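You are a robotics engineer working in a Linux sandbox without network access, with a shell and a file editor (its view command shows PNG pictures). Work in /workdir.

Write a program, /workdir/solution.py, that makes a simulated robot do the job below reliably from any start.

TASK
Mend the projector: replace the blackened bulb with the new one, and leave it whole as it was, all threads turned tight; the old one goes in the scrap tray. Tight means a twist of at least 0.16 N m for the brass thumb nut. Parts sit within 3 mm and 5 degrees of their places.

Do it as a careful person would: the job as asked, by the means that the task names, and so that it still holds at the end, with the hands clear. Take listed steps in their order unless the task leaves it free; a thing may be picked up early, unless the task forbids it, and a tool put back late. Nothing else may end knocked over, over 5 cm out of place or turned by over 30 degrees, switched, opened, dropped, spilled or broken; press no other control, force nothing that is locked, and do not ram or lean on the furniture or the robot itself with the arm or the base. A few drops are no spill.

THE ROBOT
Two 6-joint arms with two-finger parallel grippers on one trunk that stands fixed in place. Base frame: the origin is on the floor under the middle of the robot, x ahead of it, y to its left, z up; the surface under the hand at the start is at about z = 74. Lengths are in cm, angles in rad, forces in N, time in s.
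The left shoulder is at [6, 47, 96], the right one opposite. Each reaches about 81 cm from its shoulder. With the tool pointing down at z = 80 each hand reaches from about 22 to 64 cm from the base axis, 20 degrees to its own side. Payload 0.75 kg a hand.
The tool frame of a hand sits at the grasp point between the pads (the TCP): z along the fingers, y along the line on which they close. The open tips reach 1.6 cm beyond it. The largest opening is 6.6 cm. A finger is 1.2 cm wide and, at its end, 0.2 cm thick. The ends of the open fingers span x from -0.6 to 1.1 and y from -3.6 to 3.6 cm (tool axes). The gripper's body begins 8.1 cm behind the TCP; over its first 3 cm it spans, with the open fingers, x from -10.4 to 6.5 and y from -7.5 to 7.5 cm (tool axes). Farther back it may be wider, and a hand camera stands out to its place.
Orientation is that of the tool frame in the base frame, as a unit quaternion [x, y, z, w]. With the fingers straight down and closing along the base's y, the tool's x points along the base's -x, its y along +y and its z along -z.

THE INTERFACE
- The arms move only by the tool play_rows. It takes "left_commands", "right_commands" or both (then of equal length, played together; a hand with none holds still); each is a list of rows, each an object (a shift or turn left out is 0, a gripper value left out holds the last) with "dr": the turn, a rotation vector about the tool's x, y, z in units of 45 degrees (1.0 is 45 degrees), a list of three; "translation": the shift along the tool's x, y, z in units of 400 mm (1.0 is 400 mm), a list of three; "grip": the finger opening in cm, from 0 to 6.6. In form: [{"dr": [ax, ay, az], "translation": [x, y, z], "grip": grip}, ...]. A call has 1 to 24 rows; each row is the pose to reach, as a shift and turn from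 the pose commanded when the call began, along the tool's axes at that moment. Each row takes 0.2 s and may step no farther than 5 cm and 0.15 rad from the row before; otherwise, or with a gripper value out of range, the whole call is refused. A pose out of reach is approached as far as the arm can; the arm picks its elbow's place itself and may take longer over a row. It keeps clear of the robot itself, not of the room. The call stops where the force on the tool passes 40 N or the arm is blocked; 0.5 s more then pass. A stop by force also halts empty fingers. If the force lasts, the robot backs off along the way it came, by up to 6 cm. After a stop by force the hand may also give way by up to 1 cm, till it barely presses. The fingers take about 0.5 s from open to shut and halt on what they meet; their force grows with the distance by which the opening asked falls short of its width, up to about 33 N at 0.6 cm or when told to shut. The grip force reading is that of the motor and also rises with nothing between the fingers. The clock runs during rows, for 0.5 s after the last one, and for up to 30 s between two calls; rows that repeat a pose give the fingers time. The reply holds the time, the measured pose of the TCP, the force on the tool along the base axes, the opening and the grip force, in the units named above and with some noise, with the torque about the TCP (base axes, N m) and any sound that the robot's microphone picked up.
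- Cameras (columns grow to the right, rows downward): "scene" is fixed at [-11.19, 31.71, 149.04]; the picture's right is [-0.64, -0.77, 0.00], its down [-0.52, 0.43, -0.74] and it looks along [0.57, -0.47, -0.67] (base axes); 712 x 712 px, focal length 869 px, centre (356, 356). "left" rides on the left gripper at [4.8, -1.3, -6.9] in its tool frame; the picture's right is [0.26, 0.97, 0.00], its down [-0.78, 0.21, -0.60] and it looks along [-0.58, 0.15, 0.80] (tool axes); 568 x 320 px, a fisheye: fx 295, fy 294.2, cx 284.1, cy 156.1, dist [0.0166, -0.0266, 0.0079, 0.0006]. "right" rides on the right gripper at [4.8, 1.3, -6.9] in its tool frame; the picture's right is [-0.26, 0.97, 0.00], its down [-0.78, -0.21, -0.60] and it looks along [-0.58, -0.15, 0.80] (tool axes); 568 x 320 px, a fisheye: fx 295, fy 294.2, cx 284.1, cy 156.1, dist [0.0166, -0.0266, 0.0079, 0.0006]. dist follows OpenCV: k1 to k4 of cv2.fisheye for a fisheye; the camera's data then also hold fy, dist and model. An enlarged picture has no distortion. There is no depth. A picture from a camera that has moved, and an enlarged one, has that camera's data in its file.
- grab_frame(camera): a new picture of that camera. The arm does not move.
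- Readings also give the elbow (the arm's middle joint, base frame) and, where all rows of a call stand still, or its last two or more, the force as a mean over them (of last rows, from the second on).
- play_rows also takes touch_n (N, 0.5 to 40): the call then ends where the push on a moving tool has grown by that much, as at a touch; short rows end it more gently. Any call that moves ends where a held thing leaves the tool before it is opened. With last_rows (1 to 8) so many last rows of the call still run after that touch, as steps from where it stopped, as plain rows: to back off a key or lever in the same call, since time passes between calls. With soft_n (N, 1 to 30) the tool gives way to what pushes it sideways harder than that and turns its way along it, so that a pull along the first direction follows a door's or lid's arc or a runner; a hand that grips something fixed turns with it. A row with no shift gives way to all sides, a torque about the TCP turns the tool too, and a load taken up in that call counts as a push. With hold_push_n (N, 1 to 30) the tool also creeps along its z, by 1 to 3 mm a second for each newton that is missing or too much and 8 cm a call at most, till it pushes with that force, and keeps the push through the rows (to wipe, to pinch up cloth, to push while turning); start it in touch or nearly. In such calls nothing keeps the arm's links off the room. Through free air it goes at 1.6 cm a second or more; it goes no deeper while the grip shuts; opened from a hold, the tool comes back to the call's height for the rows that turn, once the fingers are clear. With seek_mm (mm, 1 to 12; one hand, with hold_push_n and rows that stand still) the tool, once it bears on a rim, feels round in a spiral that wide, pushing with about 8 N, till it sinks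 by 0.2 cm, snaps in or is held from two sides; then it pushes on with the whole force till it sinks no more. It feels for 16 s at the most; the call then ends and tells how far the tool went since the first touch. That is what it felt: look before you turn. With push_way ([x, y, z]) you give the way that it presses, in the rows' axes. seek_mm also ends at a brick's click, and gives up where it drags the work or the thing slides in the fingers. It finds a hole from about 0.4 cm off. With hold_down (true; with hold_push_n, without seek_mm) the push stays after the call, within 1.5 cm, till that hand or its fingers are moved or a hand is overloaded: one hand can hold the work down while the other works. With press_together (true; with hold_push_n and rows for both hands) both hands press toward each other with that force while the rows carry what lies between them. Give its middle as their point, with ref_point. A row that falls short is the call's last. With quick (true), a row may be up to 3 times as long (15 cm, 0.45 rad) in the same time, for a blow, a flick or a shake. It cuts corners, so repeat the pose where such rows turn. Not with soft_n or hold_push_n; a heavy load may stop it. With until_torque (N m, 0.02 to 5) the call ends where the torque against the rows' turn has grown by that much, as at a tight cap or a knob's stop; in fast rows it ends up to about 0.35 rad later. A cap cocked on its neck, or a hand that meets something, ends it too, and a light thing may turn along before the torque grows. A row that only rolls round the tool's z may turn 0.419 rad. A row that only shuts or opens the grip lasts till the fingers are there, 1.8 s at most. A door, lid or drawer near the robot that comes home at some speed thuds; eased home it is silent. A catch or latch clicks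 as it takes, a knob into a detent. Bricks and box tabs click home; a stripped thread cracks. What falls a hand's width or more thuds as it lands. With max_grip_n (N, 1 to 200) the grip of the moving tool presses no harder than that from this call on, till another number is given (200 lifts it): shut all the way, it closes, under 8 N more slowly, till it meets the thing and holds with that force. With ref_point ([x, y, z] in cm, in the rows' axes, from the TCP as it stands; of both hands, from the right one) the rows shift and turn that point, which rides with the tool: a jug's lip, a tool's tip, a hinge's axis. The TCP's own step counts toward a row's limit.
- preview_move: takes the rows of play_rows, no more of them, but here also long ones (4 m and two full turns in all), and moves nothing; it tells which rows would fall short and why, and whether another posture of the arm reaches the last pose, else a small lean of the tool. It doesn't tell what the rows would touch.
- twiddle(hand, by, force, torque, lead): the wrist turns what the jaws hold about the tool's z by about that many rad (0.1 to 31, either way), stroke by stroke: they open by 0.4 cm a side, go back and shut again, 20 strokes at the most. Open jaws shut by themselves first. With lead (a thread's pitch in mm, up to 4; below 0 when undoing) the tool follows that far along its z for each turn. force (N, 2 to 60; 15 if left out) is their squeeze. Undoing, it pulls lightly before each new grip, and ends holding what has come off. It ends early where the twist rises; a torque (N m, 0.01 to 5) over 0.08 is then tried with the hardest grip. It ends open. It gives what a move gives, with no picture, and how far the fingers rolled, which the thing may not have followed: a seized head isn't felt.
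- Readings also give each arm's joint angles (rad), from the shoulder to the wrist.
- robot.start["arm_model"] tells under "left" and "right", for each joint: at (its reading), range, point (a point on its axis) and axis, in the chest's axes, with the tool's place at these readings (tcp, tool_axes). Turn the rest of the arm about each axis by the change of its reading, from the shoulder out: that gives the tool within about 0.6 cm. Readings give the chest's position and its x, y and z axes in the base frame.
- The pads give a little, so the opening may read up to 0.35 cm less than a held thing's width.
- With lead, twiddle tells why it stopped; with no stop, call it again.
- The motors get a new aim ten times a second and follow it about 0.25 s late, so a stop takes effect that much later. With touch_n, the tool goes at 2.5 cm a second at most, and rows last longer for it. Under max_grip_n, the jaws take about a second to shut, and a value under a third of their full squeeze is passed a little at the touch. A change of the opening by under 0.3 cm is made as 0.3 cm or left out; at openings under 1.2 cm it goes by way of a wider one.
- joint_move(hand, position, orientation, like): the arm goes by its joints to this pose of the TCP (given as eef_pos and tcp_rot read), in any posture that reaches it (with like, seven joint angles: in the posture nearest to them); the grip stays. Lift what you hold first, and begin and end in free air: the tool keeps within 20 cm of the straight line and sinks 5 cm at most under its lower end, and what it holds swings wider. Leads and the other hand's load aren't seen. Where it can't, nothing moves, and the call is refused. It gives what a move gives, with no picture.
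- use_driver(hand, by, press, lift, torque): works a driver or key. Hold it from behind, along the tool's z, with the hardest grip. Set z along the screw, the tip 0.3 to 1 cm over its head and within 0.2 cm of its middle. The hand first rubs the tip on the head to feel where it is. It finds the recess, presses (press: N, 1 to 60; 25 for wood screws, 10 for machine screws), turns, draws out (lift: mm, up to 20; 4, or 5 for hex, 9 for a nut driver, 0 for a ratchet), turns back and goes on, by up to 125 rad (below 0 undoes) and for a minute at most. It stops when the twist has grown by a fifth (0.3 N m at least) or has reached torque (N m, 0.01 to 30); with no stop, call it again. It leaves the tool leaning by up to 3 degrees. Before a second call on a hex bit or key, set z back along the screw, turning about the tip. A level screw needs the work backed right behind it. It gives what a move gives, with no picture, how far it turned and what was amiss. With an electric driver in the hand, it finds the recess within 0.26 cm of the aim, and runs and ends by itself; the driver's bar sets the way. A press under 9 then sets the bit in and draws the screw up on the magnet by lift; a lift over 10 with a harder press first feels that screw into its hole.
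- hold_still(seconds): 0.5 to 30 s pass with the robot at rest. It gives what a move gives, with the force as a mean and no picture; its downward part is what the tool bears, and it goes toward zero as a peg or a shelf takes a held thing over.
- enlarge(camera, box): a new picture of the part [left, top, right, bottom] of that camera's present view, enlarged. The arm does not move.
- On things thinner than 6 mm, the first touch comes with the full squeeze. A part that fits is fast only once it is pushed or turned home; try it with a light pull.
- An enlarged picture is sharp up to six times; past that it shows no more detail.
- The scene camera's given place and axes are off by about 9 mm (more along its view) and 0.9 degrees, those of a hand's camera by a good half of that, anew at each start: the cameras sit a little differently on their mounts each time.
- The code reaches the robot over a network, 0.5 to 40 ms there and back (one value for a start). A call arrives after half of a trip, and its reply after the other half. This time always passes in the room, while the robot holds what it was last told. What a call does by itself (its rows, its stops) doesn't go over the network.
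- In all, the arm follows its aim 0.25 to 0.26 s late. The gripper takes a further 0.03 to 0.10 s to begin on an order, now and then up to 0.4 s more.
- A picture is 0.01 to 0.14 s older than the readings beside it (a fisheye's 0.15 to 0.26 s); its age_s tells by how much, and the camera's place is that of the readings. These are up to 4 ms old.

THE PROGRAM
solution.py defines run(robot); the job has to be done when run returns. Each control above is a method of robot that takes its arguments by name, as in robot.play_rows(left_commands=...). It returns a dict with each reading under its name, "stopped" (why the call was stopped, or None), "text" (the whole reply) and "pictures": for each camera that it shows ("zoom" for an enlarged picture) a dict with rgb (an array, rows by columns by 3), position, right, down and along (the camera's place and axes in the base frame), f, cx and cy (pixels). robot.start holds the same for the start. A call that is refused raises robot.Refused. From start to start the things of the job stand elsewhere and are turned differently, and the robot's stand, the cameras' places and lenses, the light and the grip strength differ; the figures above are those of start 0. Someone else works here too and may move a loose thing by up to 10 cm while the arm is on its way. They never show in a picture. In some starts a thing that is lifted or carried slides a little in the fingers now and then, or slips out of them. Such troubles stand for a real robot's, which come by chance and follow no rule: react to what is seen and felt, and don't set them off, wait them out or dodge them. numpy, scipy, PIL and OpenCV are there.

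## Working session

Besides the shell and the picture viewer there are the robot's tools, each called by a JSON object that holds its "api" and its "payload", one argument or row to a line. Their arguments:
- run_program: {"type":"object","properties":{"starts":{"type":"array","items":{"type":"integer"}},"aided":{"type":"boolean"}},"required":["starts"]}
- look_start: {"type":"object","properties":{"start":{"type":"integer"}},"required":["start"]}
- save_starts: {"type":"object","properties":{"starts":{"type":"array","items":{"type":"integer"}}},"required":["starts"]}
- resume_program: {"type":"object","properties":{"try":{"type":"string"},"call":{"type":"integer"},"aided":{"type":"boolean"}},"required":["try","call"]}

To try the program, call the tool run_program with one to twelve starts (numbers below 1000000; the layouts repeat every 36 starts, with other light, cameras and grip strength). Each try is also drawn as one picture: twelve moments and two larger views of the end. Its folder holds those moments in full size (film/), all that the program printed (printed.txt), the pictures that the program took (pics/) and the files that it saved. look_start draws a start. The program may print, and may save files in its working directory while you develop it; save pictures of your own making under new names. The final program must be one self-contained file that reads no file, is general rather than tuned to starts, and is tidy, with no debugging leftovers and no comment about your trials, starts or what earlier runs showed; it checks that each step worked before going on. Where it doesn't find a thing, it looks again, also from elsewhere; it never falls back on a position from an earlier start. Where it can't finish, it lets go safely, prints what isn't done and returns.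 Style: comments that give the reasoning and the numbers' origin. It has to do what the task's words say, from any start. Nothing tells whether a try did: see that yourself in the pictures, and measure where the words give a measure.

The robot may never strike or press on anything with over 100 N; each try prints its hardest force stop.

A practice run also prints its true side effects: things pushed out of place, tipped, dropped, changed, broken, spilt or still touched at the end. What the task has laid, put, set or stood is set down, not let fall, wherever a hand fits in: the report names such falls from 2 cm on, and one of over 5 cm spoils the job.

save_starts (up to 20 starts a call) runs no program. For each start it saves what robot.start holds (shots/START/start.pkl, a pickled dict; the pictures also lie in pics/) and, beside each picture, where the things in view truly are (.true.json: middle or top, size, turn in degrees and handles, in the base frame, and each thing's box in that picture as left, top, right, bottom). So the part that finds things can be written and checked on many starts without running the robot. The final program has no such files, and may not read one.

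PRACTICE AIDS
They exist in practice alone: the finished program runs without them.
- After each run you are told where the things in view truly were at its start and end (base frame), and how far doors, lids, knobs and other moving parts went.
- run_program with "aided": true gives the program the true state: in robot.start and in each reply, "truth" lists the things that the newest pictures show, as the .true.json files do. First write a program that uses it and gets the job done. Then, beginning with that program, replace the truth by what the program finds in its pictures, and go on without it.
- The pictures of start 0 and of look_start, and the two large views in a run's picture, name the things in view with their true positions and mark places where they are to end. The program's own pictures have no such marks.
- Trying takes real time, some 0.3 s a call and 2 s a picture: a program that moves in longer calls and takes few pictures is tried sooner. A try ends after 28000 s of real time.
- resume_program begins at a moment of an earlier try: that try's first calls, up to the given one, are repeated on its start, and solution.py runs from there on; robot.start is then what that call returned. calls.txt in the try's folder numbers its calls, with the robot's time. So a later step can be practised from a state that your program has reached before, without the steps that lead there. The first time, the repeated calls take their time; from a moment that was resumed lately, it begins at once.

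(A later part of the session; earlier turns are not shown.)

```bash
cd /workdir && cat src/f_job.py
```

```text
# ------------------------------------------------------------------ the job

STROKE = 2.85  # the last joint turns the nut between these readings, plus and minus
TIGHT = 0.16  # N m, as the task asks
ON_NUT = np.array([0, 0, 0.55])  # where the pads are to be, from the foot of the nut, which is 1.5 cm high


class Job(Handler):
    """The steps. Each goes on from whatever state it finds, so that it can be called again after trouble."""

    surveyed = snapped = tight = False
    undone = 0.0  # cm that the nut has been turned up the stud
    stood = np.zeros(2)  # where the stud is to stay

    def recall(self):
        for thing in self.things:
            if thing.lost:
                self.find(thing)

    def holder(self, thing):
        return thing.parent if thing.parent in self.arms else None

    def seats(self, thing):
        seat = [(0.0, self.projector.T @ thing.seat)]
        return seat if thing is self.cover else spins(seat)

    # The nut.

    def round_nut(self, arm, roll, above=0.0):
        """The most upright pose with the pads round the nut and the last joint at the reading roll; and its lean."""
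        point = apply(self.nut.T, ON_NUT + EZ * above)
        home = heading(arm.shoulder - point)
        for lean in np.arange(0, 30, 0.5) * DEG:
            frame = pose(tipped(home, lean), point)
            q = arm.posture(frame @ pads_at((0, 0, 0), home + np.pi, CENTRED))
            if q is not None:
                return frame @ pads_at((0, 0, 0), home + np.pi - arm.clockwise * (roll - q[5]), CENTRED), lean
        return None, np.inf

    def come_to_nut(self, way):
        """Brings the fingers of the better placed arm round the nut, ready to turn it (way 1 tightens)."""
        arm = min(self.arms, key=lambda arm: self.round_nut(arm, 0)[1] + (1.5 * DEG if arm.side == "right" else 0))
        roll = -way * arm.clockwise * STROKE
        self.rest(self.other(arm))
        self.travel(arm, self.round_nut(arm, roll, 1 + HOVER)[0])
        if not self.sight(self.look(arm, OPEN), self.nut, 2.0):
            self.projector.lost = True
            raise Trouble("the projector is not where it was")
        # So far off, it was someone else who moved the projector.
        if np.linalg.norm(self.nut.T[:2, 3] - self.stood) > 4:
            self.stood = self.nut.T[:2, 3]
        arm.grip(GRASPS["nut"][0].opening)
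        arm.move(self.round_nut(arm, roll, 1.5)[0])
        self.sight(self.look(arm), self.nut, 0.4)
        arm.settle(self.round_nut(arm, roll, 1.5)[0], across=0.1)
        # Fingers that land on the nut stop 0.9 cm short.
        if arm.advance(self.round_nut(arm, roll)[0], 0.5) > 0.8:
            raise Trouble("the fingers met something short of the nut")
        return arm

    def grip_nut(self, arm, squeeze):
        """Centres the pads on the nut, so that they do not shove the projector, and shuts them."""
        if not self.sight(self.look(arm), self.nut, 0.8):
            self.projector.lost = True
            raise Trouble("the nut is not where it was")
        arm.settle(self.round_nut(arm, arm.q[5])[0], across=0.1)
        arm.ease()
        self.pinch(arm, self.nut, GRASPS["nut"][0], squeeze)

    def well_on(self, arm):
        """A stretched arm wanders up and down by some millimetres, and the pads slide with it."""
        return abs(apply(inv(self.nut.T) @ arm.T, PAD)[2] - ON_NUT[2]) < 0.45

    def turn_nut(self, arm, angle):
        """Turns the gripped nut by an angle (above 0 tightens), and reckons how far that moved it
        along the stud, whose pitch is 1 mm."""
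        before, place = arm.q[5], apply(self.nut.T, ON_NUT)
        middle = apply(inv(arm.T), place) * [1, 0, 1]
        # Each jerk of the arm drags the light projector a little, so the hand draws it toward where it stood.
        draw = np.r_[np.clip(self.stood - place[:2], -0.3, 0.3), 0]
        try:
            arm.spin(before + angle * arm.clockwise, middle, place + draw)
        finally:
            undone = np.clip(self.undone - 0.1 * (arm.q[5] - before) * arm.clockwise / (2 * np.pi), 0, THREAD)
            self.nut.local[2, 3] += undone - self.undone
            self.undone = undone
        self.projector.set(shift(*(apply(arm.T, middle) - place)[:2]) @ self.projector.T)

    def wind_back(self, arm, way):
        arm.grip(GRASPS["nut"][0].opening)
        arm.spin(-way * arm.clockwise * STROKE, PAD, apply(self.nut.T, ON_NUT))

    def comes_off(self, arm):
        """Pulls at the nut till it rises or the pull reads 8 N, and tells whether it rose. Friction
        alone reads up to 4.5 N; at 13 N the projector's end lifts."""
        arm.grip(0, HARD)
        start = arm.T
        for height in np.arange(0.75, 2.2, 0.35):
            arm.move(shift(0, 0, height) @ start, 2.0, False)
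            rise = arm.T[2, 3] - start[2, 3]
            if arm.force[2] < -8:
                break
            if rise > 0.75:
                self.nut.local[2, 3] += rise
                return True
        arm.move(start, 2.0, False)
        return False

    def unscrew(self):
        arm = self.come_to_nut(-1)
        for _ in range(20):
            # Only breaking it loose takes a hard grip; a light one drags the projector less.
            self.grip_nut(arm, HARD if self.undone < 0.1 else 12)
            while self.well_on(arm):
                # Turned on when it is off its thread, the nut jams on the stud; so it is tried every eighth of a turn.
                if self.undone >= THREAD and self.comes_off(arm):
                    return self.lift(arm, self.nut)
                room = STROKE + arm.q[5] * arm.clockwise
                if room < 0.3:
                    break
                self.turn_nut(arm, -min(room, STROKE / 2, (THREAD - self.undone) * 20 * np.pi + 0.05 if self.undone < THREAD else 0.8))
            self.wind_back(arm, -1)
        raise Trouble("the nut does not come off")

    def twist(self, arm):
        """The torque against tightening in N m, less the 0.04 that the last joint takes when it runs free."""
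        return -arm.torque @ arm.chain(arm.q)[0][:3, 2] - 0.04

    def wrench(self, arm):
        """Turns the nut on in small steps with the hardest grip, till the twist is well over TIGHT or the pads
        have slipped for a while. Gives the highest twist, as a mean of four readings, each off by about 0.03 N m."""
        arm.grip(0, 200)
        twists, highest = [], 0.0
        for step in range(20):
            arm.roll(arm.aim[5] + 0.025 * arm.clockwise)
            twists.append(self.twist(arm))
            highest = max(highest, sum(twists[-4:]) / 4)
            if highest > 1.5 * TIGHT or (step > 4 and highest < 0.3 * TIGHT):
                break
        arm.roll(arm.q[5])
        return highest

    def tighten(self):
        arm = self.come_to_nut(1)
        for _ in range(20):
            # The strokes are made with so light a grip that the pads slip once the nut is down.
            self.grip_nut(arm, 9)
            if self.undone < 0.02 and self.well_on(arm):
                self.tight = self.wrench(arm) > TIGHT + 0.03
                if self.tight:
                    return self.let_go(arm, GRASPS["nut"][0])
                arm.grip(0, 9)
            end = min(STROKE, arm.q[5] * arm.clockwise + self.undone * 20 * np.pi + 1.5)
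            while self.well_on(arm) and end - arm.q[5] * arm.clockwise > 0.3:
                self.turn_nut(arm, min(end - arm.q[5] * arm.clockwise, STROKE / 2))
            self.wind_back(arm, 1)
        raise Trouble("the nut does not get tight")

    def takes_thread(self, arm):
        """Gives the held nut a part of a turn and a pull. It is too near to tell by its height whether it is
        on the stud or only on the stud's tip, from where it would fall."""
        nut, held = self.nut, self.nut.local
        nut.set(self.projector.T @ nut.seat @ shift(0, 0, THREAD), self.projector)
        self.undone = THREAD
        self.turn_nut(arm, np.clip(STROKE - arm.q[5] * arm.clockwise, 0.1, 1.6))
        if self.comes_off(arm):
            nut.parent, nut.local = arm, held
        return nut.parent is self.projector

    # Cover, glass and nut, off and on.

    def set_aside(self, thing):
        """Sets a part down, if it can at the board's far end, out of the way of bulbs and tray."""
        spots = self.spots(thing, {self.nut: (-6, 36), self.cover: (6, 30)}.get(thing, (-6, 29)))
        goals = spots[:250] if thing is self.cover else spins(spots, 30)
        if isinstance(thing, Bulb):
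            goals += spins(self.sloping(spots), 30)
        # Fingertips that reach below the nut meet the board first; the nut then sinks the last millimetres.
        if thing is self.nut:
            goals += [(cost + 6, shift(0, 0, 0.7) @ T) for cost, T in goals]
        if not self.holder(thing):
            self.take(self.plan(thing, GRASPS[thing.name], goals), thing)
        arm = self.holder(thing)
        self.set_down(arm, self.carry(arm, goals, HOVER))

    def put_back(self, thing, leeway):
        projector = self.projector
        plan = self.plan(thing, GRASPS[thing.name], self.seats(thing), thing.lift)
        if plan.arm:
            # The load will hide the seat, so the empty hand looks at it first, turned as it will be there.
            _, goal = self.cheapest(plan.arm, thing, self.seats(thing), plan.grasp, thing.lift)
            tool = goal @ plan.grasp.T
            T = self.vantage(plan.arm, apply(projector.T, (0, 5, 0)), 18, heading(-tool[:3, 0]))
            self.rest(self.other(plan.arm))
            self.travel(plan.arm, shift(0, 0, 8) @ tool if T is None else T)
            self.sight_projector(plan.arm)
        self.take(plan, thing)
        self.insert(plan.arm, inv(projector.T) @ self.carry(plan.arm, self.seats(thing), thing.lift), leeway)
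        thing.set(projector.T @ thing.seat, projector)
        self.let_go(plan.arm, thing.grasp)

    def start_nut(self):
        nut = self.nut
        self.take(self.plan(nut, GRASPS["nut"], self.seats(nut), nut.lift), nut)
        arm = self.holder(nut)
        # The last joint must be left room to start the nut on its thread.
        postures = [(T, arm.posture(T @ inv(nut.local))) for _, T in self.seats(nut)]
        goals = [(3.0 * (q[5] * arm.clockwise > STROKE - 1.6), T) for T, q in postures if q is not None]
        goal = inv(self.projector.T) @ self.carry(arm, goals, nut.lift)
        self.sight_projector(arm)
        self.insert(arm, goal, 0.8, self.takes_thread)
        self.let_go(arm, nut.grasp)

    def sight_projector(self, arm):
        if not self.sight(self.look(arm, OPEN), self.projector, 1.5):
            self.projector.lost = True
            raise Trouble("the projector is not where it was")

    # The bulbs.

    def hold_down(self, arm):
        """Presses the lamp plate beside the stud with shut fingers. Unheld, the projector lifts at 11 N."""
        home, solids, options = heading(arm.shoulder - self.projector.T[:3, 3]), self.obstacles(), []
        for x, lean, swing, yaw in itertools.product((-1.5, 1.5), (35, 43, 50, 57), (-30, -15, 0, 15, 30), range(0, 360, 30)):
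            T = pose(tipped(home + swing * DEG, lean * DEG) @ tool_down(yaw * DEG), apply(self.projector.T, (x, -0.75, 0))) @ shift(*-PAD)
            T = shift(0, 0, self.projector.T[2, 3] + 0.6 - apply(T, finger_pair(0))[:, 2].min()) @ T
            # The other hand will need the room over the bulb.
            room = np.hypot(*(apply(T, BODY) - self.old.T[:3, 3])[:, :2].T).min()
            if room > 7:
                options.append((self.strain(arm, T, 0, solids, 14) + 25 / room, T))
        cost, T = min(options, key=lambda option: option[0], default=(np.inf, None))
        if cost == np.inf:
            raise Trouble(f"the {arm.side} hand cannot hold the projector down")
        local = inv(self.projector.T) @ T
        self.rest(self.other(arm))
        self.travel(arm, T @ shift(0, 0, -6))
        self.sight(self.look(arm, OPEN), self.projector, 1.5)
        arm.grip(0, 5)
        arm.move(shift(0, 0, 0.6) @ self.projector.T @ local, 4.0)
        arm.settle(shift(0, 0, 0.6) @ self.projector.T @ local, across=0.12)
        if arm.advance(shift(0, 0, -1.5) @ self.projector.T @ local) < 0.2:
            raise Trouble("the fingers did not meet the lamp plate")
        self.pressing = arm
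        arm.push(-14)

    def stop_pressing(self):
        arm, self.pressing = self.pressing, None
        if arm:
            arm.push(0)
            arm.move(shift(0, 0, 1) @ arm.T, 2.0, False)
            arm.move(arm.T @ shift(0, 0, -5), 5.0, False)

    def pull_old(self):
        bulb, grasps = self.old, GRASPS["standing bulb"]
        puller = self.plan(bulb, grasps).arm or self.arms[0]
        self.hold_down(self.other(puller))
        plan = self.plan(bulb, grasps, spins(self.sloping(self.tray_places()), 20))
        self.approach(plan if plan.arm else self.plan(bulb, grasps), bulb)
        self.pinch(puller, bulb, grasps[0], 28)
        start, seated, self.link.heard = puller.T, inv(puller.T) @ bulb.T, ""
        for force in range(8, 37, 4):
            puller.push(force)
            if "pop" in self.link.heard or puller.T[2, 3] - start[2, 3] > 1.6:
                break
        else:
            puller.push(0)
            raise Trouble("the old bulb does not come out")
        bulb.parent, bulb.local = puller, pinched(seated)
        puller.move(shift(0, 0, max(bulb.lift, puller.T[2, 3] - start[2, 3])) @ start, 4.0, False)
        self.stop_pressing()
        self.check_load(puller)

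    def relay(self, bulb, grasps, goals, lift):
        """Lays a bulb where a hand can take it on to the goals; or, held as it is, anywhere."""
        stations = self.way_stations(bulb, grasps, goals, lift)
        if not self.holder(bulb):
            self.take(self.plan_boldly(bulb, GRASPS["lying bulb"], spins(stations)), bulb)
        arm, places = self.holder(bulb), spins(stations) + spins(self.sloping(stations), 20)
        if self.best_goal(arm, places, HOVER) is None:
            self.set_aside(bulb)
        else:
            self.set_down(arm, self.carry(arm, places, HOVER))
        self.recall()

    def scrap_old(self):
        bulb, tray = self.old, self.tray
        grasps, lift = GRASPS["lying bulb"], HOVER + 1.5

        def goals():
            return spins(self.tray_places() + self.sloping(self.tray_places()))

        for _ in range(4):
            if not self.holder(bulb):
                if self.in_tray(bulb.T):
                    return
                plan = self.plan(bulb, grasps, spins(self.tray_places()), lift)
                if plan.arm:
                    self.take(plan, bulb)
            arm = self.holder(bulb)
            if arm is None or self.best_goal(arm, goals(), lift) is None:
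                self.relay(bulb, grasps, spins(self.tray_places()), lift)
                continue
            goal = inv(tray.T) @ self.carry(arm, goals(), lift)
            if not self.sight(self.look(arm), tray, 0.6):
                self.find(tray)
                goal = inv(tray.T) @ self.carry(arm, goals(), lift)
            self.set_down(arm, tray.T @ goal)
            self.find(tray)
            self.find(bulb)
        if not self.in_tray(bulb.T):
            raise Trouble("the old bulb is not in the tray")

    def stand_new(self):
        bulb, grasps, projector = self.new, GRASPS["bulb to stand"], self.projector
        plan = None if self.holder(bulb) else self.plan(bulb, grasps, self.seats(bulb), bulb.lift)
        # At this cost the fingers would pass within about 2 mm of something.
        if plan is None or plan.cost > 6:
            self.relay(bulb, grasps, self.seats(bulb), bulb.lift)
            plan = self.plan(bulb, grasps, self.seats(bulb), bulb.lift)
        self.take(plan, bulb)
        goal = inv(projector.T) @ self.carry(plan.arm, self.seats(bulb), bulb.lift)
        self.sight_projector(plan.arm)
        self.insert(plan.arm, goal, 0.9)
        bulb.set(projector.T @ bulb.seat, projector)
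        self.let_go(plan.arm, bulb.grasp)

    def press_new(self):
        bulb = self.new
        plan = self.plan(bulb, GRASPS["standing bulb"])
        self.approach(plan, bulb)
        self.pinch(plan.arm, bulb, plan.grasp, 28)
        for force in range(8, 33, 4):
            plan.arm.push(-force)
            self.snapped = "snap" in self.link.heard
            if self.snapped:
                break
        plan.arm.push(0)
        self.let_go(plan.arm, plan.grasp)
        if not self.snapped:
            raise Trouble("the new bulb did not snap home")

    # The whole.

    def recover(self):
        """After trouble: notes what has slipped out, opens the empty hands a little and backs off."""
        self.pressing = None
        for arm in self.arms:
            arm.ease()
            if self.load(arm) and not self.holds(arm):
                self.lose(self.load(arm))
            if self.load(arm) is None and arm.width < OPEN - 0.3:
                arm.grip(min(arm.width + 1.2, OPEN))
        for arm in self.arms:
            load = self.load(arm)
            if load and self.above_seat(load) is not None:
                arm.move(shift(0, 0, max(load.lift - self.above_seat(load), 0.1)) @ arm.T, 4.0, False)
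                continue
            ways = [way for way in self.ways_out(arm, arm.q, self.scene(arm)) if len(way) == 4]
            # At the end of its reach, the arm can only rise by its shoulder.
            ways = ways or [[arm.q + RAISE * angle for angle in (0.02, 0.04, 0.06)]]
            if arm.T[2, 3] < 95:
                arm.follow(ways[0 if load else -1], False)

    def unload(self, arm):
        """Gets rid of what a hand still holds: at a free place, or else on whatever is below it."""
        thing = self.load(arm)
        if thing and not attempt(self, f"set the {thing.name} down", lambda: self.set_aside(thing)) and self.load(arm):
            arm.advance(shift(0, 0, TABLE - arm.T[2, 3]) @ arm.T, 0.6)
            thing.set(thing.T)
            self.let_go(arm, thing.grasp, EZ)

    def to_do(self):
        """The steps that are left as things stand, each with its name."""
        projector, nut, cover, glass, old, new = self.projector, self.nut, self.cover, self.glass, self.old, self.new
        unmended = not self.snapped
        scrapped = old.parent is None and not old.lost and self.in_tray(old.T)
        lost = [thing.name for thing in self.things if thing.lost]

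        def in_the_way(thing):
            """A part that is still held after trouble is set down too, to be taken afresh."""
            return self.holder(thing) or (unmended and not thing.lost and thing.T[2, 3] > BOARD + thing.foot + 3)

        steps = [(not self.surveyed, "calibrate the arms on the projector", self.survey),
                 (lost, "find the " + " and the ".join(lost), self.recall),
                 (unmended and nut.parent is projector, "unscrew the nut", self.unscrew),
                 (in_the_way(nut), "set the nut aside", lambda: self.set_aside(nut)),
                 (in_the_way(cover), "set the cover aside", lambda: self.set_aside(cover)),
                 (in_the_way(glass), "set the heat glass aside", lambda: self.set_aside(glass)),
                 (old.parent is projector, "pull the old bulb", self.pull_old),
                 (not scrapped, "lay the old bulb in the tray", self.scrap_old),
                 (new.parent is not projector, "stand the new bulb in the socket", self.stand_new),
                 (unmended, "press the new bulb home", self.press_new),
                 (unmended or glass.parent is not projector, "put the heat glass back", lambda: self.put_back(glass, 0.25)),
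                 (unmended or cover.parent is not projector, "put the cover back", lambda: self.put_back(cover, 0.35)),
                 (unmended or nut.parent is not projector, "put the nut on the stud", self.start_nut),
                 (not self.tight, "turn the nut tight", self.tighten)]
        return [(name, step) for due, name, step in steps if due]


def attempt(job, name, step):
    """Runs a step. After trouble of any kind the hands back off. Tells whether all went well."""
    try:
        step()
        return True
    except Exception as trouble:
        print(f"Could not {name}: {trouble}")
    for _ in range(2):
        try:
            job.recover()
            break
        except Trouble as trouble:
            print(f"Could not back off: {trouble}")
    return False


def run(robot):
    job, failures = Job(robot), Counter()
    # Fourteen steps do it when nothing goes wrong.
    for _ in range(60):
        steps = job.to_do()
        if not steps or failures[steps[0][0]] >= 5:
            break
        failures[steps[0][0]] += not attempt(job, *steps[0])
    for arm in job.arms:
        attempt(job, f"empty the {arm.side} hand", lambda: job.unload(arm))
    for arm in job.arms:
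        attempt(job, f"take the {arm.side} hand away", lambda: job.rest(arm))
    left = [name for name, _ in job.to_do()]
    print("Not done: " + "; ".join(left) + "." if left else "The projector is mended.")
```

```bash
cd /workdir && cat src/c_things.py src/d_room.py | cut -c1-200
```

```text
# ------------------------------------------------------------------ the things

TABLE, BOARD = 74.0, 75.0  # heights of the table and of the lap board on it
BOARD_SPAN = (-9.5, 9.5, -22.6, 39.4)
SOCKET = shift(0, 4.3, 0)  # in the projector's frame, whose origin is the stud's foot, on the lamp plate
THREAD = 0.612  # cm that the nut rises till it is off: six turns at a pitch of 1 mm, and a little for slip
HARD = 26  # N: a grip that holds against about 22 N along the pads
FURNITURE = [box(-40, 60, -70, 90, 60, TABLE), box(*BOARD_SPAN, TABLE, BOARD),
             box(-2.5, 2.5, -12.2, -7.2, BOARD, 76.8)]  # the last is the wooden block
# The leaflet, 26.5 cm high, stands anywhere behind this plane, which leans back by 20 degrees as it does.
LEAFLET = placed(pose(turn(EY * 20 * DEG), (0, 0, TABLE)), [box(0, 40, -60, 60, -1, 28.5)])
STAND = box(-30, 19, -70, 70, 0, 83.5)  # the robot's own, in the base frame


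def floor_under(x, y):
    x0, x1, y0, y1 = BOARD_SPAN
    return BOARD if x0 < x < x1 and y0 < y < y1 else TABLE


def louvre_edges():
    """Six slots of 4 x 0.3 cm, 0.8 apart. Their short ends count double, as they alone tell x."""
    parts = []
    for y, s in itertools.product(2.4 + 0.8 * np.arange(6), (-1, 1)):
        parts.append(line((-2, y + 0.15 * s, 0), (2, y + 0.15 * s, 0), 0.45, s * EY, LIGHT))
        parts += [line((2 * s, y - 0.15, 0), (2 * s, y + 0.15, 0), 0.3, s * EX, LIGHT, 0.1)] * 2
    return np.vstack(parts)


COVER_TOP = np.vstack([louvre_edges(), box_outline(-2.9, 2.9, -2, 7.6, 0, 0, EZ, ANY, 0.45), circle(0.43, 0, LIGHT)])


def projector_edges(eye):
    over = apply(inv(SOCKET), eye)
    socket = np.vstack([cylinder_outline(1.75, 0, 0.5, over, -LIGHT), circle(0.8, 1.5, LIGHT, 0.25)])
    return np.vstack([box_outline(-4.8, 4.8, -3, 22.7, -5, -0.6, eye, WARM, 0.9, bevel=0.6, trim=0.8),
                      box_outline(-2.5, 2.5, -1.6, 7.05, -0.6, 0, eye, ANY, 0.6), moved(SOCKET, socket),
                      flanks(0.3, 3, 10, eye, ANY, 0.5)])


def nut_edges(eye):
    return cylinder_outline(1.27, 0, 1.5, eye, -YELLOW, 0.2)


def glass_edges(eye):
    top = circle(2.15, 0, ANY)
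    return np.vstack([cylinder_outline(2.15, -8.6, 0, eye, -GREEN), top[facing(top, eye)], circle(0.68, 0, ANY, 0.25)])


def bulb_edges(eye, is_new):
    """Brass base and collar, glass and oval tip. The new bulb is greyer than wood and board and has
    a mirror for a tip; the old one is dark all over."""
    centre, radii = EZ * 2.35, np.array([1.235, 1.235, 1.45])
    far = (eye - centre) / radii  # the eye, as if the tip were a ball of radius 1
    sight, dip = unit(far), 1 / np.linalg.norm(far)  # seen from near, a ball's outline lies toward the eye
    u = unit(np.cross(sight, EZ + 1e-3))
    a = np.linspace(0, 2 * np.pi, 24, endpoint=False)[:, None]
    out = np.cos(a) * u + np.sin(a) * np.cross(sight, u)
    dome = samples(centre + radii * (out * np.sqrt(1 - dip ** 2) + dip * sight), radii * np.cross(sight, out), out, ANY if is_new else LIGHT)
    seams = np.vstack([circle(1.08, -1.95, -YELLOW, 0.3, 10)] + [circle(1.24, 2.35, ANY, 0.2, 10)] * is_new)
    return np.vstack([flanks(0.72, -3.8, -2.5, eye, -YELLOW, 0.2), rim(0.72, -3.78, -1, eye, -YELLOW, 0.25),
                      flanks(1.08, -2.5, -1.95, eye, -YELLOW, 0.15), seams[facing(seams, eye)], dome[dome[:, 2] > centre[2]],
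                      flanks(1.24, -1.6, 2.3, eye, WARM if is_new else LIGHT, 0.3)])


def tray_edges(eye):
    return box_outline(-3.75, 3.75, -5.75, 5.75, 0, 2.2, eye, -RED, 0.5, trim=0.9)


class Thing:
    """A rigid thing. It stands by itself, sits on the projector or is held by an arm (its parent)."""

    def __init__(self, name, parts, edges, gap, foot=0.0, symmetry=0, seat=None, lift=0.0, squeeze=0):
        self.name, self.parts, self.edges = name, parts, edges
        self.gap = gap  # about half the width of its finest marks
        self.foot = foot  # how far its origin lies above what it stands on
        self.symmetry = symmetry  # the turn after which it looks the same again; 0 if round
        self.seat, self.lift = seat, lift  # its pose on the projector, and how far it must rise to come free
        self.squeeze = squeeze  # N
        # The spread of its pose at rest; what is left of an arm's faults makes it seem tilted and raised.
        self.spread = np.array([0.4 * DEG, 0.4 * DEG, 5 * DEG, 0.5, 0.5, 0.15])
        self.points = np.vstack([fill(part, 1.0) for part in parts])
        self.parent, self.local, self.grasp = None, None, None
        self.lost = True  # it has to be searched for

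    @property
    def T(self):
        return self.local if self.parent is None else self.parent.T @ self.local

    def set(self, T, parent=None):
        self.parent, self.local, self.lost = parent, T if parent is None else inv(parent.T) @ T, False

    def mislay(self):
        """It is not where it was thought to be, and will be searched for from there."""
        self.parent, self.local, self.lost = None, self.T, True

    def resting(self, x, y, yaw):
        return yawed(yaw, (x, y, floor_under(x, y) + self.foot))

    def yaw(self, T):
        return heading(T[:3, 0])


class Bulb(Thing):
    """7.6 x 2.5 cm, with the origin in its middle and z toward the tip. It rests lying."""

    def __init__(self, name):
        parts = [cylinder(0.75, -3.8, -2.4), cylinder(1.1, -2.4, -1.85), cylinder(1.25, -1.85, 2.6), cylinder(0.75, 2.6, 3.55)]
        super().__init__(name, parts, lambda eye: bulb_edges(eye, "new" in name), gap=0.3, foot=1.25, symmetry=2 * np.pi,
                         seat=SOCKET @ shift(0, 0, 4.1), lift=3.0, squeeze=20)

    @staticmethod
    def lying(x, y, floor, yaw, rise=0.0):
        """With the tip toward yaw and raised by the angle rise, just touching the floor."""
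        height = max(radius * np.cos(rise) - z * np.sin(rise) for radius, z in ((0.75, -3.8), (1.25, -1.85), (1.25, 2.55)))
        return pose(turn(EZ * yaw) @ turn(EY * (np.pi / 2 - rise)), (x, y, floor + height))

    def resting(self, x, y, yaw):
        # With its middle just beyond the board's long edge, it slopes from that edge down to the table.
        outward, beyond = np.sign(x) * np.cos(yaw), abs(x) - BOARD_SPAN[1]
        slope = np.arcsin((BOARD - TABLE) / (2.5 + beyond / abs(outward))) if 0.2 < beyond < 3 * abs(outward) else 0
        return self.lying(x, y, floor_under(x - 0.2 * np.sign(x), y), yaw, -np.sign(outward) * slope)

    def yaw(self, T):
        return heading(T[:3, 2])


def make_things():
    body = [box(-4.8, 4.8, -3, 22.7, -5, -1.2), box(-4.3, 4.3, -2.5, 22.2, -1.2, -0.6),  # the base, rounded on top
            box(-2.5, 2.5, -1.6, 7.05, -0.6, 0), cylinder(0.3, 0, 10.2),  # lamp plate and stud
            *placed(SOCKET, [cylinder(1.75, 0, 0.5), cylinder(1.25, 0.5, 1.5)]),
            box(-3.2, 3.2, 9.8, 18, -0.6, 8), box(-6.5, 6.5, 13.3, 14.7, 2, 8.2), box(-2.4, 2.4, 18, 22.7, 2, 7)]  # the optics
    projector = Thing("projector", body, projector_edges, gap=0.4, foot=5.0, symmetry=2 * np.pi)
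    # The cover's origin is its hole, the glass's the middle of its top, the nut's and the tray's that of their feet.
    cover = Thing("cover", [box(-2.9, 2.9, -2, 7.6, -9.8, 0)], lambda eye: COVER_TOP, gap=0.15, foot=9.8, symmetry=2 * np.pi,
                  seat=shift(0, 0, 9.2), lift=11.8, squeeze=25)
    nut = Thing("nut", [cylinder(1.3, 0, 1.5)], nut_edges, gap=0.3, seat=cover.seat, lift=3.0, squeeze=HARD)
    glass = Thing("heat glass", [cylinder(2.15, -8.6, 0)], glass_edges, gap=0.4, foot=8.6,
                  seat=SOCKET @ shift(0, 0, 8.6), lift=9.2, squeeze=14)
    walls = [box(-3.75, 3.75, s * 5.5 - 0.25, s * 5.5 + 0.25, 0, 2.2) for s in (-1, 1)]
    walls += [box(s * 3.5 - 0.25, s * 3.5 + 0.25, -5.75, 5.75, 0, 2.2) for s in (-1, 1)]
    tray = Thing("tray", walls + [box(-3.75, 3.75, -5.75, 5.75, 0, 0.4)], tray_edges, gap=0.45, symmetry=np.pi)
    return projector, tray, cover, nut, glass, Bulb("old bulb"), Bulb("new bulb")


# ------------------------------------------------------------------ the room

def grid(half, step):
    """Level shifts of up to half cm either way."""
    axis = np.arange(-round(half / step), round(half / step) + 1) * step
    return np.array(list(itertools.product(axis, axis, [0.0])))


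def tinted(edges):
    return edges[edges[:, 9:].any(1)]


def thinned(edges, most):
    return edges[np.linspace(0, len(edges) - 1, min(most, len(edges))).astype(int)]


class Room:
    """What is known of the things and the arms: finds things in pictures and moves the arms among them."""

    def __init__(self, robot):
        self.link = Link(robot)
        self.arms = self.link.arms = [Arm(self.link, side) for side in ("left", "right")]
        self.things = make_things()
        self.projector, self.tray, self.cover, self.nut, self.glass, self.old, self.new = self.things
        self.projector.set(self.projector.resting(0, 0, 0))
        for thing in (self.cover, self.nut, self.glass, self.old):
            thing.set(self.projector.T @ thing.seat, self.projector)
        self.leaflet_x = 11.5  # its foot leaves the board 2 cm of room
        self.pressing = None  # the arm that holds the projector down

    def other(self, arm):
        return self.arms[arm is self.arms[0]]

    def load(self, arm):
        return next((thing for thing in self.things if thing.parent is arm), None)

    def parts(self, skip=()):
        return FURNITURE + [part for thing in self.things if thing.local is not None and thing not in skip
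                            for part in placed(thing.T, thing.parts)]

    def obstacles(self, *skip):
        return Solids(self.parts(skip) + placed(shift(self.leaflet_x), LEAFLET) + placed(self.arms[0].base, [STAND]))

    # Seeing.

    def look(self, arm, opening=None):
        """A picture from a hand, with the other arm masked. An empty hand first goes to the opening."""
        if opening and self.load(arm) is None and abs(arm.width - opening) > 0.3:
            arm.grip(opening)
        view, other = arm.look(), self.other(arm)
        centres, radii, _ = other.balls(other.q, other.width)
        mask, ahead = view.mask.astype(np.uint8), apply(inv(view.T), centres)
        sizes = (radii + 0.7) * view.f[0] / np.linalg.norm(ahead, axis=1)
        for uv, size in zip(view.project(centres)[ahead[:, 2] > 0], sizes[ahead[:, 2] > 0]):
            cv2.circle(mask, (int(uv[0]), int(uv[1])), int(size), 1, -1)
        view.mask = mask > 0
        return view

    def visible(self, thing, T, eye):
        """The edge samples of a thing at T, and of all that sits on it, that nothing hides from the eye."""
        group = {thing: np.eye(4), **{t: t.local for t in self.things if t.parent is thing}}
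        parts = self.parts(group) + [part for t, at in group.items() for part in placed(T @ at, t.parts)]
        # In the socket, neither bulb stands out well against the lamp plate.
        edges = np.vstack([moved(at, t.edges(apply(inv(T @ at), eye))) for t, at in group.items()
                           if t is thing or not isinstance(t, Bulb)])
        return edges[~Solids(parts).hide(apply(T, edges[:, :3]), eye)]

    def fit(self, thing, view, start, sigma, reach, frame=np.eye(4)):
        """Fits a thing whose edges are within reach cm of where start puts them; start and sigma are
        in the given frame. The fit is sure if most of what should show does, with the right tints."""
        eye = view.T[:3, 3]
        pixels = view.f[0] / np.linalg.norm(eye - (frame @ start)[:3, 3])  # to the cm
        reach = max(3.0, reach * pixels)
        # The models hold to about half a millimetre.
        fit = fit_pose(lambda X: [(view, self.visible(thing, frame @ X, eye), lambda Y: inv(frame @ Y) @ view.T)],
                       start, sigma, (reach, 0.5 * reach + 1, 2), np.clip(0.07 * pixels, 1.1, 2.0))
        fit.T = frame @ fit.T
        edges = tinted(moved(fit.T, self.visible(thing, fit.T, eye)))
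        edges = edges[view.shows(view.project(edges[:, :3]))]
        fit.score = contrast(view, edges, view.T, np.zeros((1, 3)), min(thing.gap, 3 / pixels))[0]
        fit.sure = fit.good >= 20 and fit.share > 0.55 and fit.score > 0.38
        return fit

    def match(self, thing, view, start, half, sigma):
        """Fits a thing that is within half cm of start, from the three likeliest places, each at its likeliest turn."""
        moves, eye, fits = grid(half, 0.1), view.T[:3, 3], []
        fine = max(0.13, 1.8 * np.linalg.norm(eye - start[:3, 3]) / view.f[0])
        edges = thinned(moved(start, self.visible(thing, start, eye)), 150)
        middle = edges[:, :3].mean(0) if len(edges) else start[:3, 3]
        turns = [yawed(yaw * sigma[2], middle) @ shift(*-middle) for yaw in (np.arange(-0.9, 1, 0.3) if thing.symmetry else [0])]
        scores = np.array([sum(contrast(view, moved(T, edges), view.T, moves, gap) for gap in (fine, thing.gap)) for T in turns])
        score = scores.max(0) - 0.05 * np.linalg.norm(moves, axis=1)
        for _ in range(3):
            best = score.argmax()
            fits.append(self.fit(thing, view, shift(*moves[best]) @ turns[scores[:, best].argmax()] @ start, sigma, 0.15))
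            score[np.linalg.norm(moves - moves[best], axis=1) < 0.25] -= 2
        return max(fits, key=lambda fit: fit.good * fit.score)

    def levelled(self, thing, T):
        """The pose in which a thing that is about at T would rest. A bulb may lie in the tray, the nut on anything."""
        rest = thing.resting(T[0, 3], T[1, 3], thing.yaw(T))
        if thing is self.nut:
            plumb = rest[:3, 3] + np.arange(0, T[2, 3] + 0.7 - rest[2, 3], 0.05)[:, None] * EZ
            rest[2, 3] = max(plumb[Solids(self.parts([thing])).distance(plumb) < 0.02, 2], default=rest[2, 3])
        return shift(0, 0, 0.4) @ rest if isinstance(thing, Bulb) and self.in_tray(rest) else rest

    def in_tray(self, T):
        return self.tray.local is not None and (np.abs(apply(inv(self.tray.T), T[:3, 3])[:2]) < (2.4, 4.4)).all()

    def sight(self, view, thing, half):
        """Places a thing anew from a picture, if it is within half cm of where it was. Tells whether it is."""
        if thing.parent is None:
            fit = self.match(thing, view, self.levelled(thing, thing.T), half, thing.spread)
            if fit.sure:
                thing.set(fit.T)
            return fit.sure
        if not self.sight(view, self.projector, half):
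            return False
        # What sits on the projector has a millimetre or so of play there.
        if not isinstance(thing, Bulb):
            fit = self.fit(thing, view, thing.T, np.array([0.3 * DEG, 0.3 * DEG, 1.5 * DEG, 0.08, 0.08, 0.1]), 0.15)
            if fit.sure:
                thing.set(fit.T, self.projector)
        return True

    def sight_load(self, view, arm):
        """Places what a hand holds anew from a picture. Tells whether it was seen there."""
        thing, tool = self.load(arm), arm.T
        # The pads leave it free to swing about their line, and to slide, mostly downward.
        sigma = np.array([0.7 * DEG, 4 * DEG, 1.2 * DEG, 0.3, 0.06, 0.3])
        fit = self.fit(thing, view, thing.local, sigma, 0.2, tool)
        if fit.share < 0.65:
            slips = [inv(tool) @ shift(0, 0, -drop) @ tool @ pose(turn(EY * swing * DEG), PAD) @ shift(*-PAD)
                     for drop in np.arange(-0.5, 2.1, 0.25) for swing in (0, -7, 7, -15, 15, -30, 30)]
            slipped = max((self.fit(thing, view, slip @ thing.local, sigma, 0.2, tool) for slip in slips), key=lambda fit: fit.good)
            if slipped.good > 1.2 * fit.good:
                fit = slipped
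        # The fingers prove that it is there, so its tints need not.
        seen = fit.good >= 20 and fit.share > 0.55
        if seen:
            thing.set(fit.T, arm)
        return seen

    def sweep(self, thing, view, starts, half):
        """For each start, the best of the places within half cm, with its score; the best first."""
        gap, eye = min(t.gap for t in self.things if thing in (t, t.parent)), view.T[:3, 3]
        moves, ranked = grid(half, 1.2 * gap), []
        for T in starts:
            # The projector hides much of itself, and is best known by what sits on it.
            edges = self.visible(thing, T, eye) if thing is self.projector else thing.edges(apply(inv(T), eye))
            edges = thinned(tinted(moved(T, edges)), 37)
            if view.shows(view.project(edges[:, :3])).sum() > 7:
                score = contrast(view, edges, view.T, moves, gap) * len(edges) / 37
                ranked.append((score.max(), shift(*moves[score.argmax()]) @ T))
        return sorted(ranked, key=lambda entry: -entry[0])

    def search(self, view, thing, centre):
        """Looks for a thing at rest, turned any way, within 14 cm of a point. Tells whether it was found."""
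        # The projector takes long to try, but it cannot have turned far.
        if thing is self.projector:
            yaws = thing.yaw(thing.T) + np.arange(-30, 31, 6) * DEG
        else:
            yaws = np.arange(0, thing.symmetry, thing.gap * 45 * DEG) if thing.symmetry else [0]
        half = 2.0 if thing.symmetry else 1.0
        starts = [self.levelled(thing, shift(0, 0, 20) @ thing.resting(*(centre + tile)[:2], yaw))
                  for tile in grid(14 - half, 2 * half) for yaw in yaws]
        guesses = [T for _, T in self.sweep(thing, view, starts, half)[:6]] + [thing.T] * (thing.local is not None)
        fits = [self.match(thing, view, self.levelled(thing, T), 1.0, thing.spread * [1, 1, 2, 1, 1, 1]) for T in guesses]
        # Out of so many places a wrong one may fit by chance, so more is asked here.
        whole = len(thing.edges(np.array([20.0, 0, 20])))
        others = Solids(self.parts([t for t in self.things if t.lost or thing in (t, t.parent)]))
        fits = [fit for fit in fits if fit.sure and fit.score > 0.65 and fit.good > 0.4 * whole
                and others.distance(apply(fit.T, thing.points)).min() > -0.6]
        if fits:
            thing.set(max(fits, key=lambda fit: fit.score * fit.good).T)
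            self.leaflet_x = max(self.leaflet_x, thing.T[0, 3] + 3.5)
        return bool(fits)

    def in_seat(self, view, thing):
        """Looks whether a thing that was lost near its seat sits there. Tells whether it does."""
        if thing.local is None or self.above_seat(thing) is None or not self.sight(view, self.projector, 1.5):
            return False
        fit = self.fit(thing, view, self.projector.T @ thing.seat, np.array([0.3 * DEG, 0.3 * DEG, 1.5 * DEG, 0.1, 0.1, 0.4]), 0.5)
        if fit.sure and fit.score > 0.65:
            thing.set(fit.T, self.projector)
        return not thing.lost

    def above_seat(self, thing):
        """How high a thing is above its seat, or None if it is somewhere else."""
        offset = None if thing.seat is None else between(self.projector.T @ thing.seat, thing.T)[3:]
        return offset[2] if offset is not None and np.hypot(*offset[:2]) < 1 else None

    def find(self, thing):
        """Looks for a loose thing round its last place, then all over the board, from several sides."""
        last = np.array([0, -10, BOARD]) if thing.local is None else self.levelled(thing, thing.T)[:3, 3]
        places = [np.array([x, y, BOARD + thing.foot]) for x in (-9, 9) for y in (-18, -6, 8, 21, 33)]
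        for point in [last] + sorted(places, key=lambda p: np.linalg.norm(p - last)) + [last]:
            arms = sorted(self.arms, key=lambda arm: np.linalg.norm(arm.shoulder - point) + 10 * (self.load(arm) is not None))
            for swing in (0, 80 * DEG, -80 * DEG)[:3 if point is last else 1]:
                arm = next((arm for arm in arms if self.look_at(arm, point, 17, swing)), None)
                view = arm and self.look(arm, OPEN)
                if view and (self.in_seat(view, thing) or self.search(view, thing, point)):
                    return
        raise Trouble(f"the {thing.name} is nowhere to be seen")

    def vantage(self, arm, point, distance, yaw, sideways=0.0, room=2.5):
        """A pose that has the point distance cm ahead of the tool, in the part of the picture that the
        fingers leave free. The tool leans toward its shoulder as far as it must to get there."""
        home, load, mark = heading(arm.shoulder - point), self.load(arm), (point + 2.5 * EZ)[None]
        solids, sights = self.obstacles(load), Solids(self.parts([load]))
        for lean in np.arange(0, 61, 6) * DEG:
            T = pose(tipped(home, lean) @ tipped(home + np.pi / 2, sideways) @ tool_down(yaw), point)
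            T = T @ shift(0.43 * distance - 2, 0, -distance)
            q = arm.posture(T)
            if q is not None and arm.slack(q) > 0.1 and self.clearance(arm, q, arm.width, solids, load) > room:
                return None if sights.distance(mark)[0] > 0 and sights.hide(mark, (T @ arm.mount)[:3, 3])[0] else T
        return None

    def look_at(self, arm, point, distance, swing=0.0):
        """Brings the camera to see a point, looking about away from the shoulder plus swing. Tells whether it can."""
        for more in np.array([0, 40, -40, 80, -80, 130, -130]) * DEG:
            T = self.vantage(arm, point, distance, heading(point - arm.shoulder) + swing + more)
            if T is not None:
                self.rest(self.other(arm))
                self.travel(arm, T)
                return True
        return False

    # Calibration.

    def place_camera(self, view, half):
        """The camera's true pose from the cover's louvres, which are within half cm of where they should be."""
        cover = self.cover
        starts = [shift(*(tile + EZ * z)) @ cover.T @ shift(0, 4.4) @ yawed(a * DEG) @ shift(0, -4.4)
                  for tile in grid(half - 3, 6) for z in (-1.6, 0, 1.6) for a in (-7, 0, 7)]
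        board = box_outline(*BOARD_SPAN, BOARD, BOARD, EZ * 100, ANY, 1.0)
        sights = Solids(self.parts())

        def fit(edges, T, tilt, reaches):
            return fit_pose(lambda X: [(view, edges[~sights.hide(edges[:, :3], X[:3, 3])], lambda Y: Y)],
                            T, [tilt] * 3 + [3] * 3, reaches)

        # The slots repeat, so the places one slot on either side are tried as well.
        slots, top = moved(cover.T, louvre_edges()), moved(cover.T, COVER_TOP)
        guesses = [shift(0, dy) @ cover.T @ inv(T) @ view.T for _, T in self.sweep(cover, view, starts, 3)[:2] for dy in (0, -0.8, 0.8)]
        fits = [fit(top, fit(slots, T, 0.02, (2.5, 2)).T, 0.1, (3, 2, 1.5)) for T in guesses]
        best = max(fits, key=lambda f: f.good, default=Fit(view.T))
        return fit(np.vstack([top, board]), best.T, 0.1, (4, 3, 2, 1.5)) if best.good > 90 and best.share > 0.75 else None

    def calibrate(self, arm, half):
        """Learns an arm's faults from pictures of the cover in different postures. Tells whether it worked."""
        point = apply(self.cover.T, (0, 3, 0))
        ways = [(0, 0, 13), (65, 0, 10), (125, 25, 10), (-65, -25, 10), (-125, 0, 8), (0, 30, 8),
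                (30, -30, 13), (-30, 10, 15), (95, -10, 13), (-95, 15, 13)]
        for swing, sideways, distance in ways:
            T = self.vantage(arm, point, distance, heading(point - arm.shoulder) + swing * DEG, sideways * DEG, 4.0)
            if T is None:
                continue
            self.travel(arm, T)
            if arm.mount_measured or arm.measure_mount():
                camera = self.place_camera(arm.look(), 3 if arm.sightings else half)
                if camera:
                    arm.learn(camera)
            if len(arm.sightings) >= 6:
                break
        return len(arm.sightings) >= 4

    def survey(self):
        """Finds the projector with the left hand's camera and calibrates both arms on it."""
        left, right = self.arms
        for arm in self.arms:
            if arm.sightings:
                self.rest(arm)
            arm.sightings = []
        # Nothing on the table is over 100.5 cm high, so these first moves need no map.
        right.move(self.rest_pose(right), 12)
        for x, y in ((43, 6), (43, 18), (43, -6), (35, 6), (51, 6)):
            # The world is first taken to lie where the hand is about to look.
            left.base = shift(-x, 3 - y)
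            T = left.base @ pose(tipped(110 * DEG, 20 * DEG) @ tool_down(-45 * DEG), (x, y, 89.2)) @ shift(5, 0, -16)
            left.move(T, 12)
            camera = (left.mount_measured or left.measure_mount()) and self.place_camera(left.look(), 15)
            if camera:
                left.learn(camera)
                break
        else:
            raise Trouble("the projector is nowhere to be seen")
        if not self.calibrate(left, 3):
            raise Trouble("the left arm could not be calibrated")
        self.rest(left)
        right.base = shift(*left.base[:2, 3])
        if not self.calibrate(right, 9):
            raise Trouble("the right arm could not be calibrated")
        self.surveyed = True

    # Moving.

    def clearance(self, arm, q, width, solids, load=None, other=None):
        """The least distance of an arm, with its load, from the solids, the other arm's balls and itself."""
        centres, radii, T = arm.balls(q, width)
        # The bracket can fold back onto the forearm.
        gaps = [(solids.distance(centres) - radii).min(), cdist(centres[radii == BODY_BALL], centres[-9:-3]).min() - 3.5]
        if load:
            gaps.append(solids.distance(apply(T @ load.local, load.points)).min())
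        if other:
            gaps.append((cdist(centres, other[0]) - radii[:, None] - other[1]).min())
        return min(gaps)

    def scene(self, arm):
        """The arguments of clearance for an arm as things stand."""
        other, load = self.other(arm), self.load(arm)
        return arm.width, self.obstacles(load), load, other.balls(other.q, other.width)

    def ways_out(self, arm, start, scene):
        """Straight ways from a posture, upward or back along the tool, that bring the arm no nearer
        to anything: lists of postures 1 cm apart. The first is to stay."""
        T, least = arm.true(start), min(self.clearance(arm, start, *scene), 1.0) - 0.2
        ways = [[start]]
        for direction in (EZ, -T[:3, 2]):
            way = [start]
            for step in range(1, 13):
                q = arm.solve(shift(*direction * step) @ T, way[-1])
                if q is None or arm.slack(q) < -0.08 or self.clearance(arm, q, *scene) < least:
                    break
                way = way + [q]
                ways += [way] * (step in (3, 7, 12))
        return ways

    def route(self, arm, goal):
        """A free way to a posture: slowly straight out, by the joints with the shoulder raised as far
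        as needed, and slowly straight in. Gives the postures of these three legs, or None."""
        scene, raises = self.scene(arm), (0, 0.1, 0.22, 0.4, 0.65)
        options = itertools.product(self.ways_out(arm, arm.q, scene), self.ways_out(arm, goal, scene), raises, raises)
        for out, into, a, b in sorted(options, key=lambda o: (len(o[0]) + len(o[1])) / 25 + o[2] + o[3])[:500]:
            postures, gone = arm.rows([out[-1], out[-1] + a * RAISE, into[-1] + b * RAISE, into[-1]])
            first, last = self.clearance(arm, out[-1], *scene), self.clearance(arm, into[-1], *scene)
            # At speed the arm cuts corners by a centimetre or so; near the ends it is slow.
            needed = np.minimum(2.0, np.minimum(first + 0.2 * gone, last + 0.2 * (gone[-1] - gone)) - 0.25)
            if all(self.clearance(arm, q, *scene) >= need for q, need in zip(postures, needed)):
                return out[1:], postures, into[-2::-1]
        return None

    def travel(self, arm, T):
        goal = arm.posture(T)
        goal = None if goal is None else arm.solve(T, goal)
        legs = None if goal is None else self.route(arm, goal)
        if legs is None:
            raise Trouble(f"the {arm.side} arm has no free way to {np.round(T[:3, 3], 1)}")
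        for postures in legs:
            if len(postures):
                arm.follow(postures)
        miss = between(T, arm.T)
        if np.linalg.norm(miss[:3]) > 6 * DEG or np.linalg.norm(miss[3:]) > 3:
            arm.aim = arm.q.copy()
            raise Trouble(f"the {arm.side} arm fell short of {np.round(T[:3, 3], 1)}")

    def rest_pose(self, arm):
        """In front of its own shoulder and above everything."""
        return arm.base @ pose(tool_down(), (27, 1.03 * arm.points[1, 1], 106))

    def rest(self, arm):
        if arm is not self.pressing and np.linalg.norm(arm.T[:3, 3] - self.rest_pose(arm)[:3, 3]) > 5:
            self.travel(arm, self.rest_pose(arm))
```

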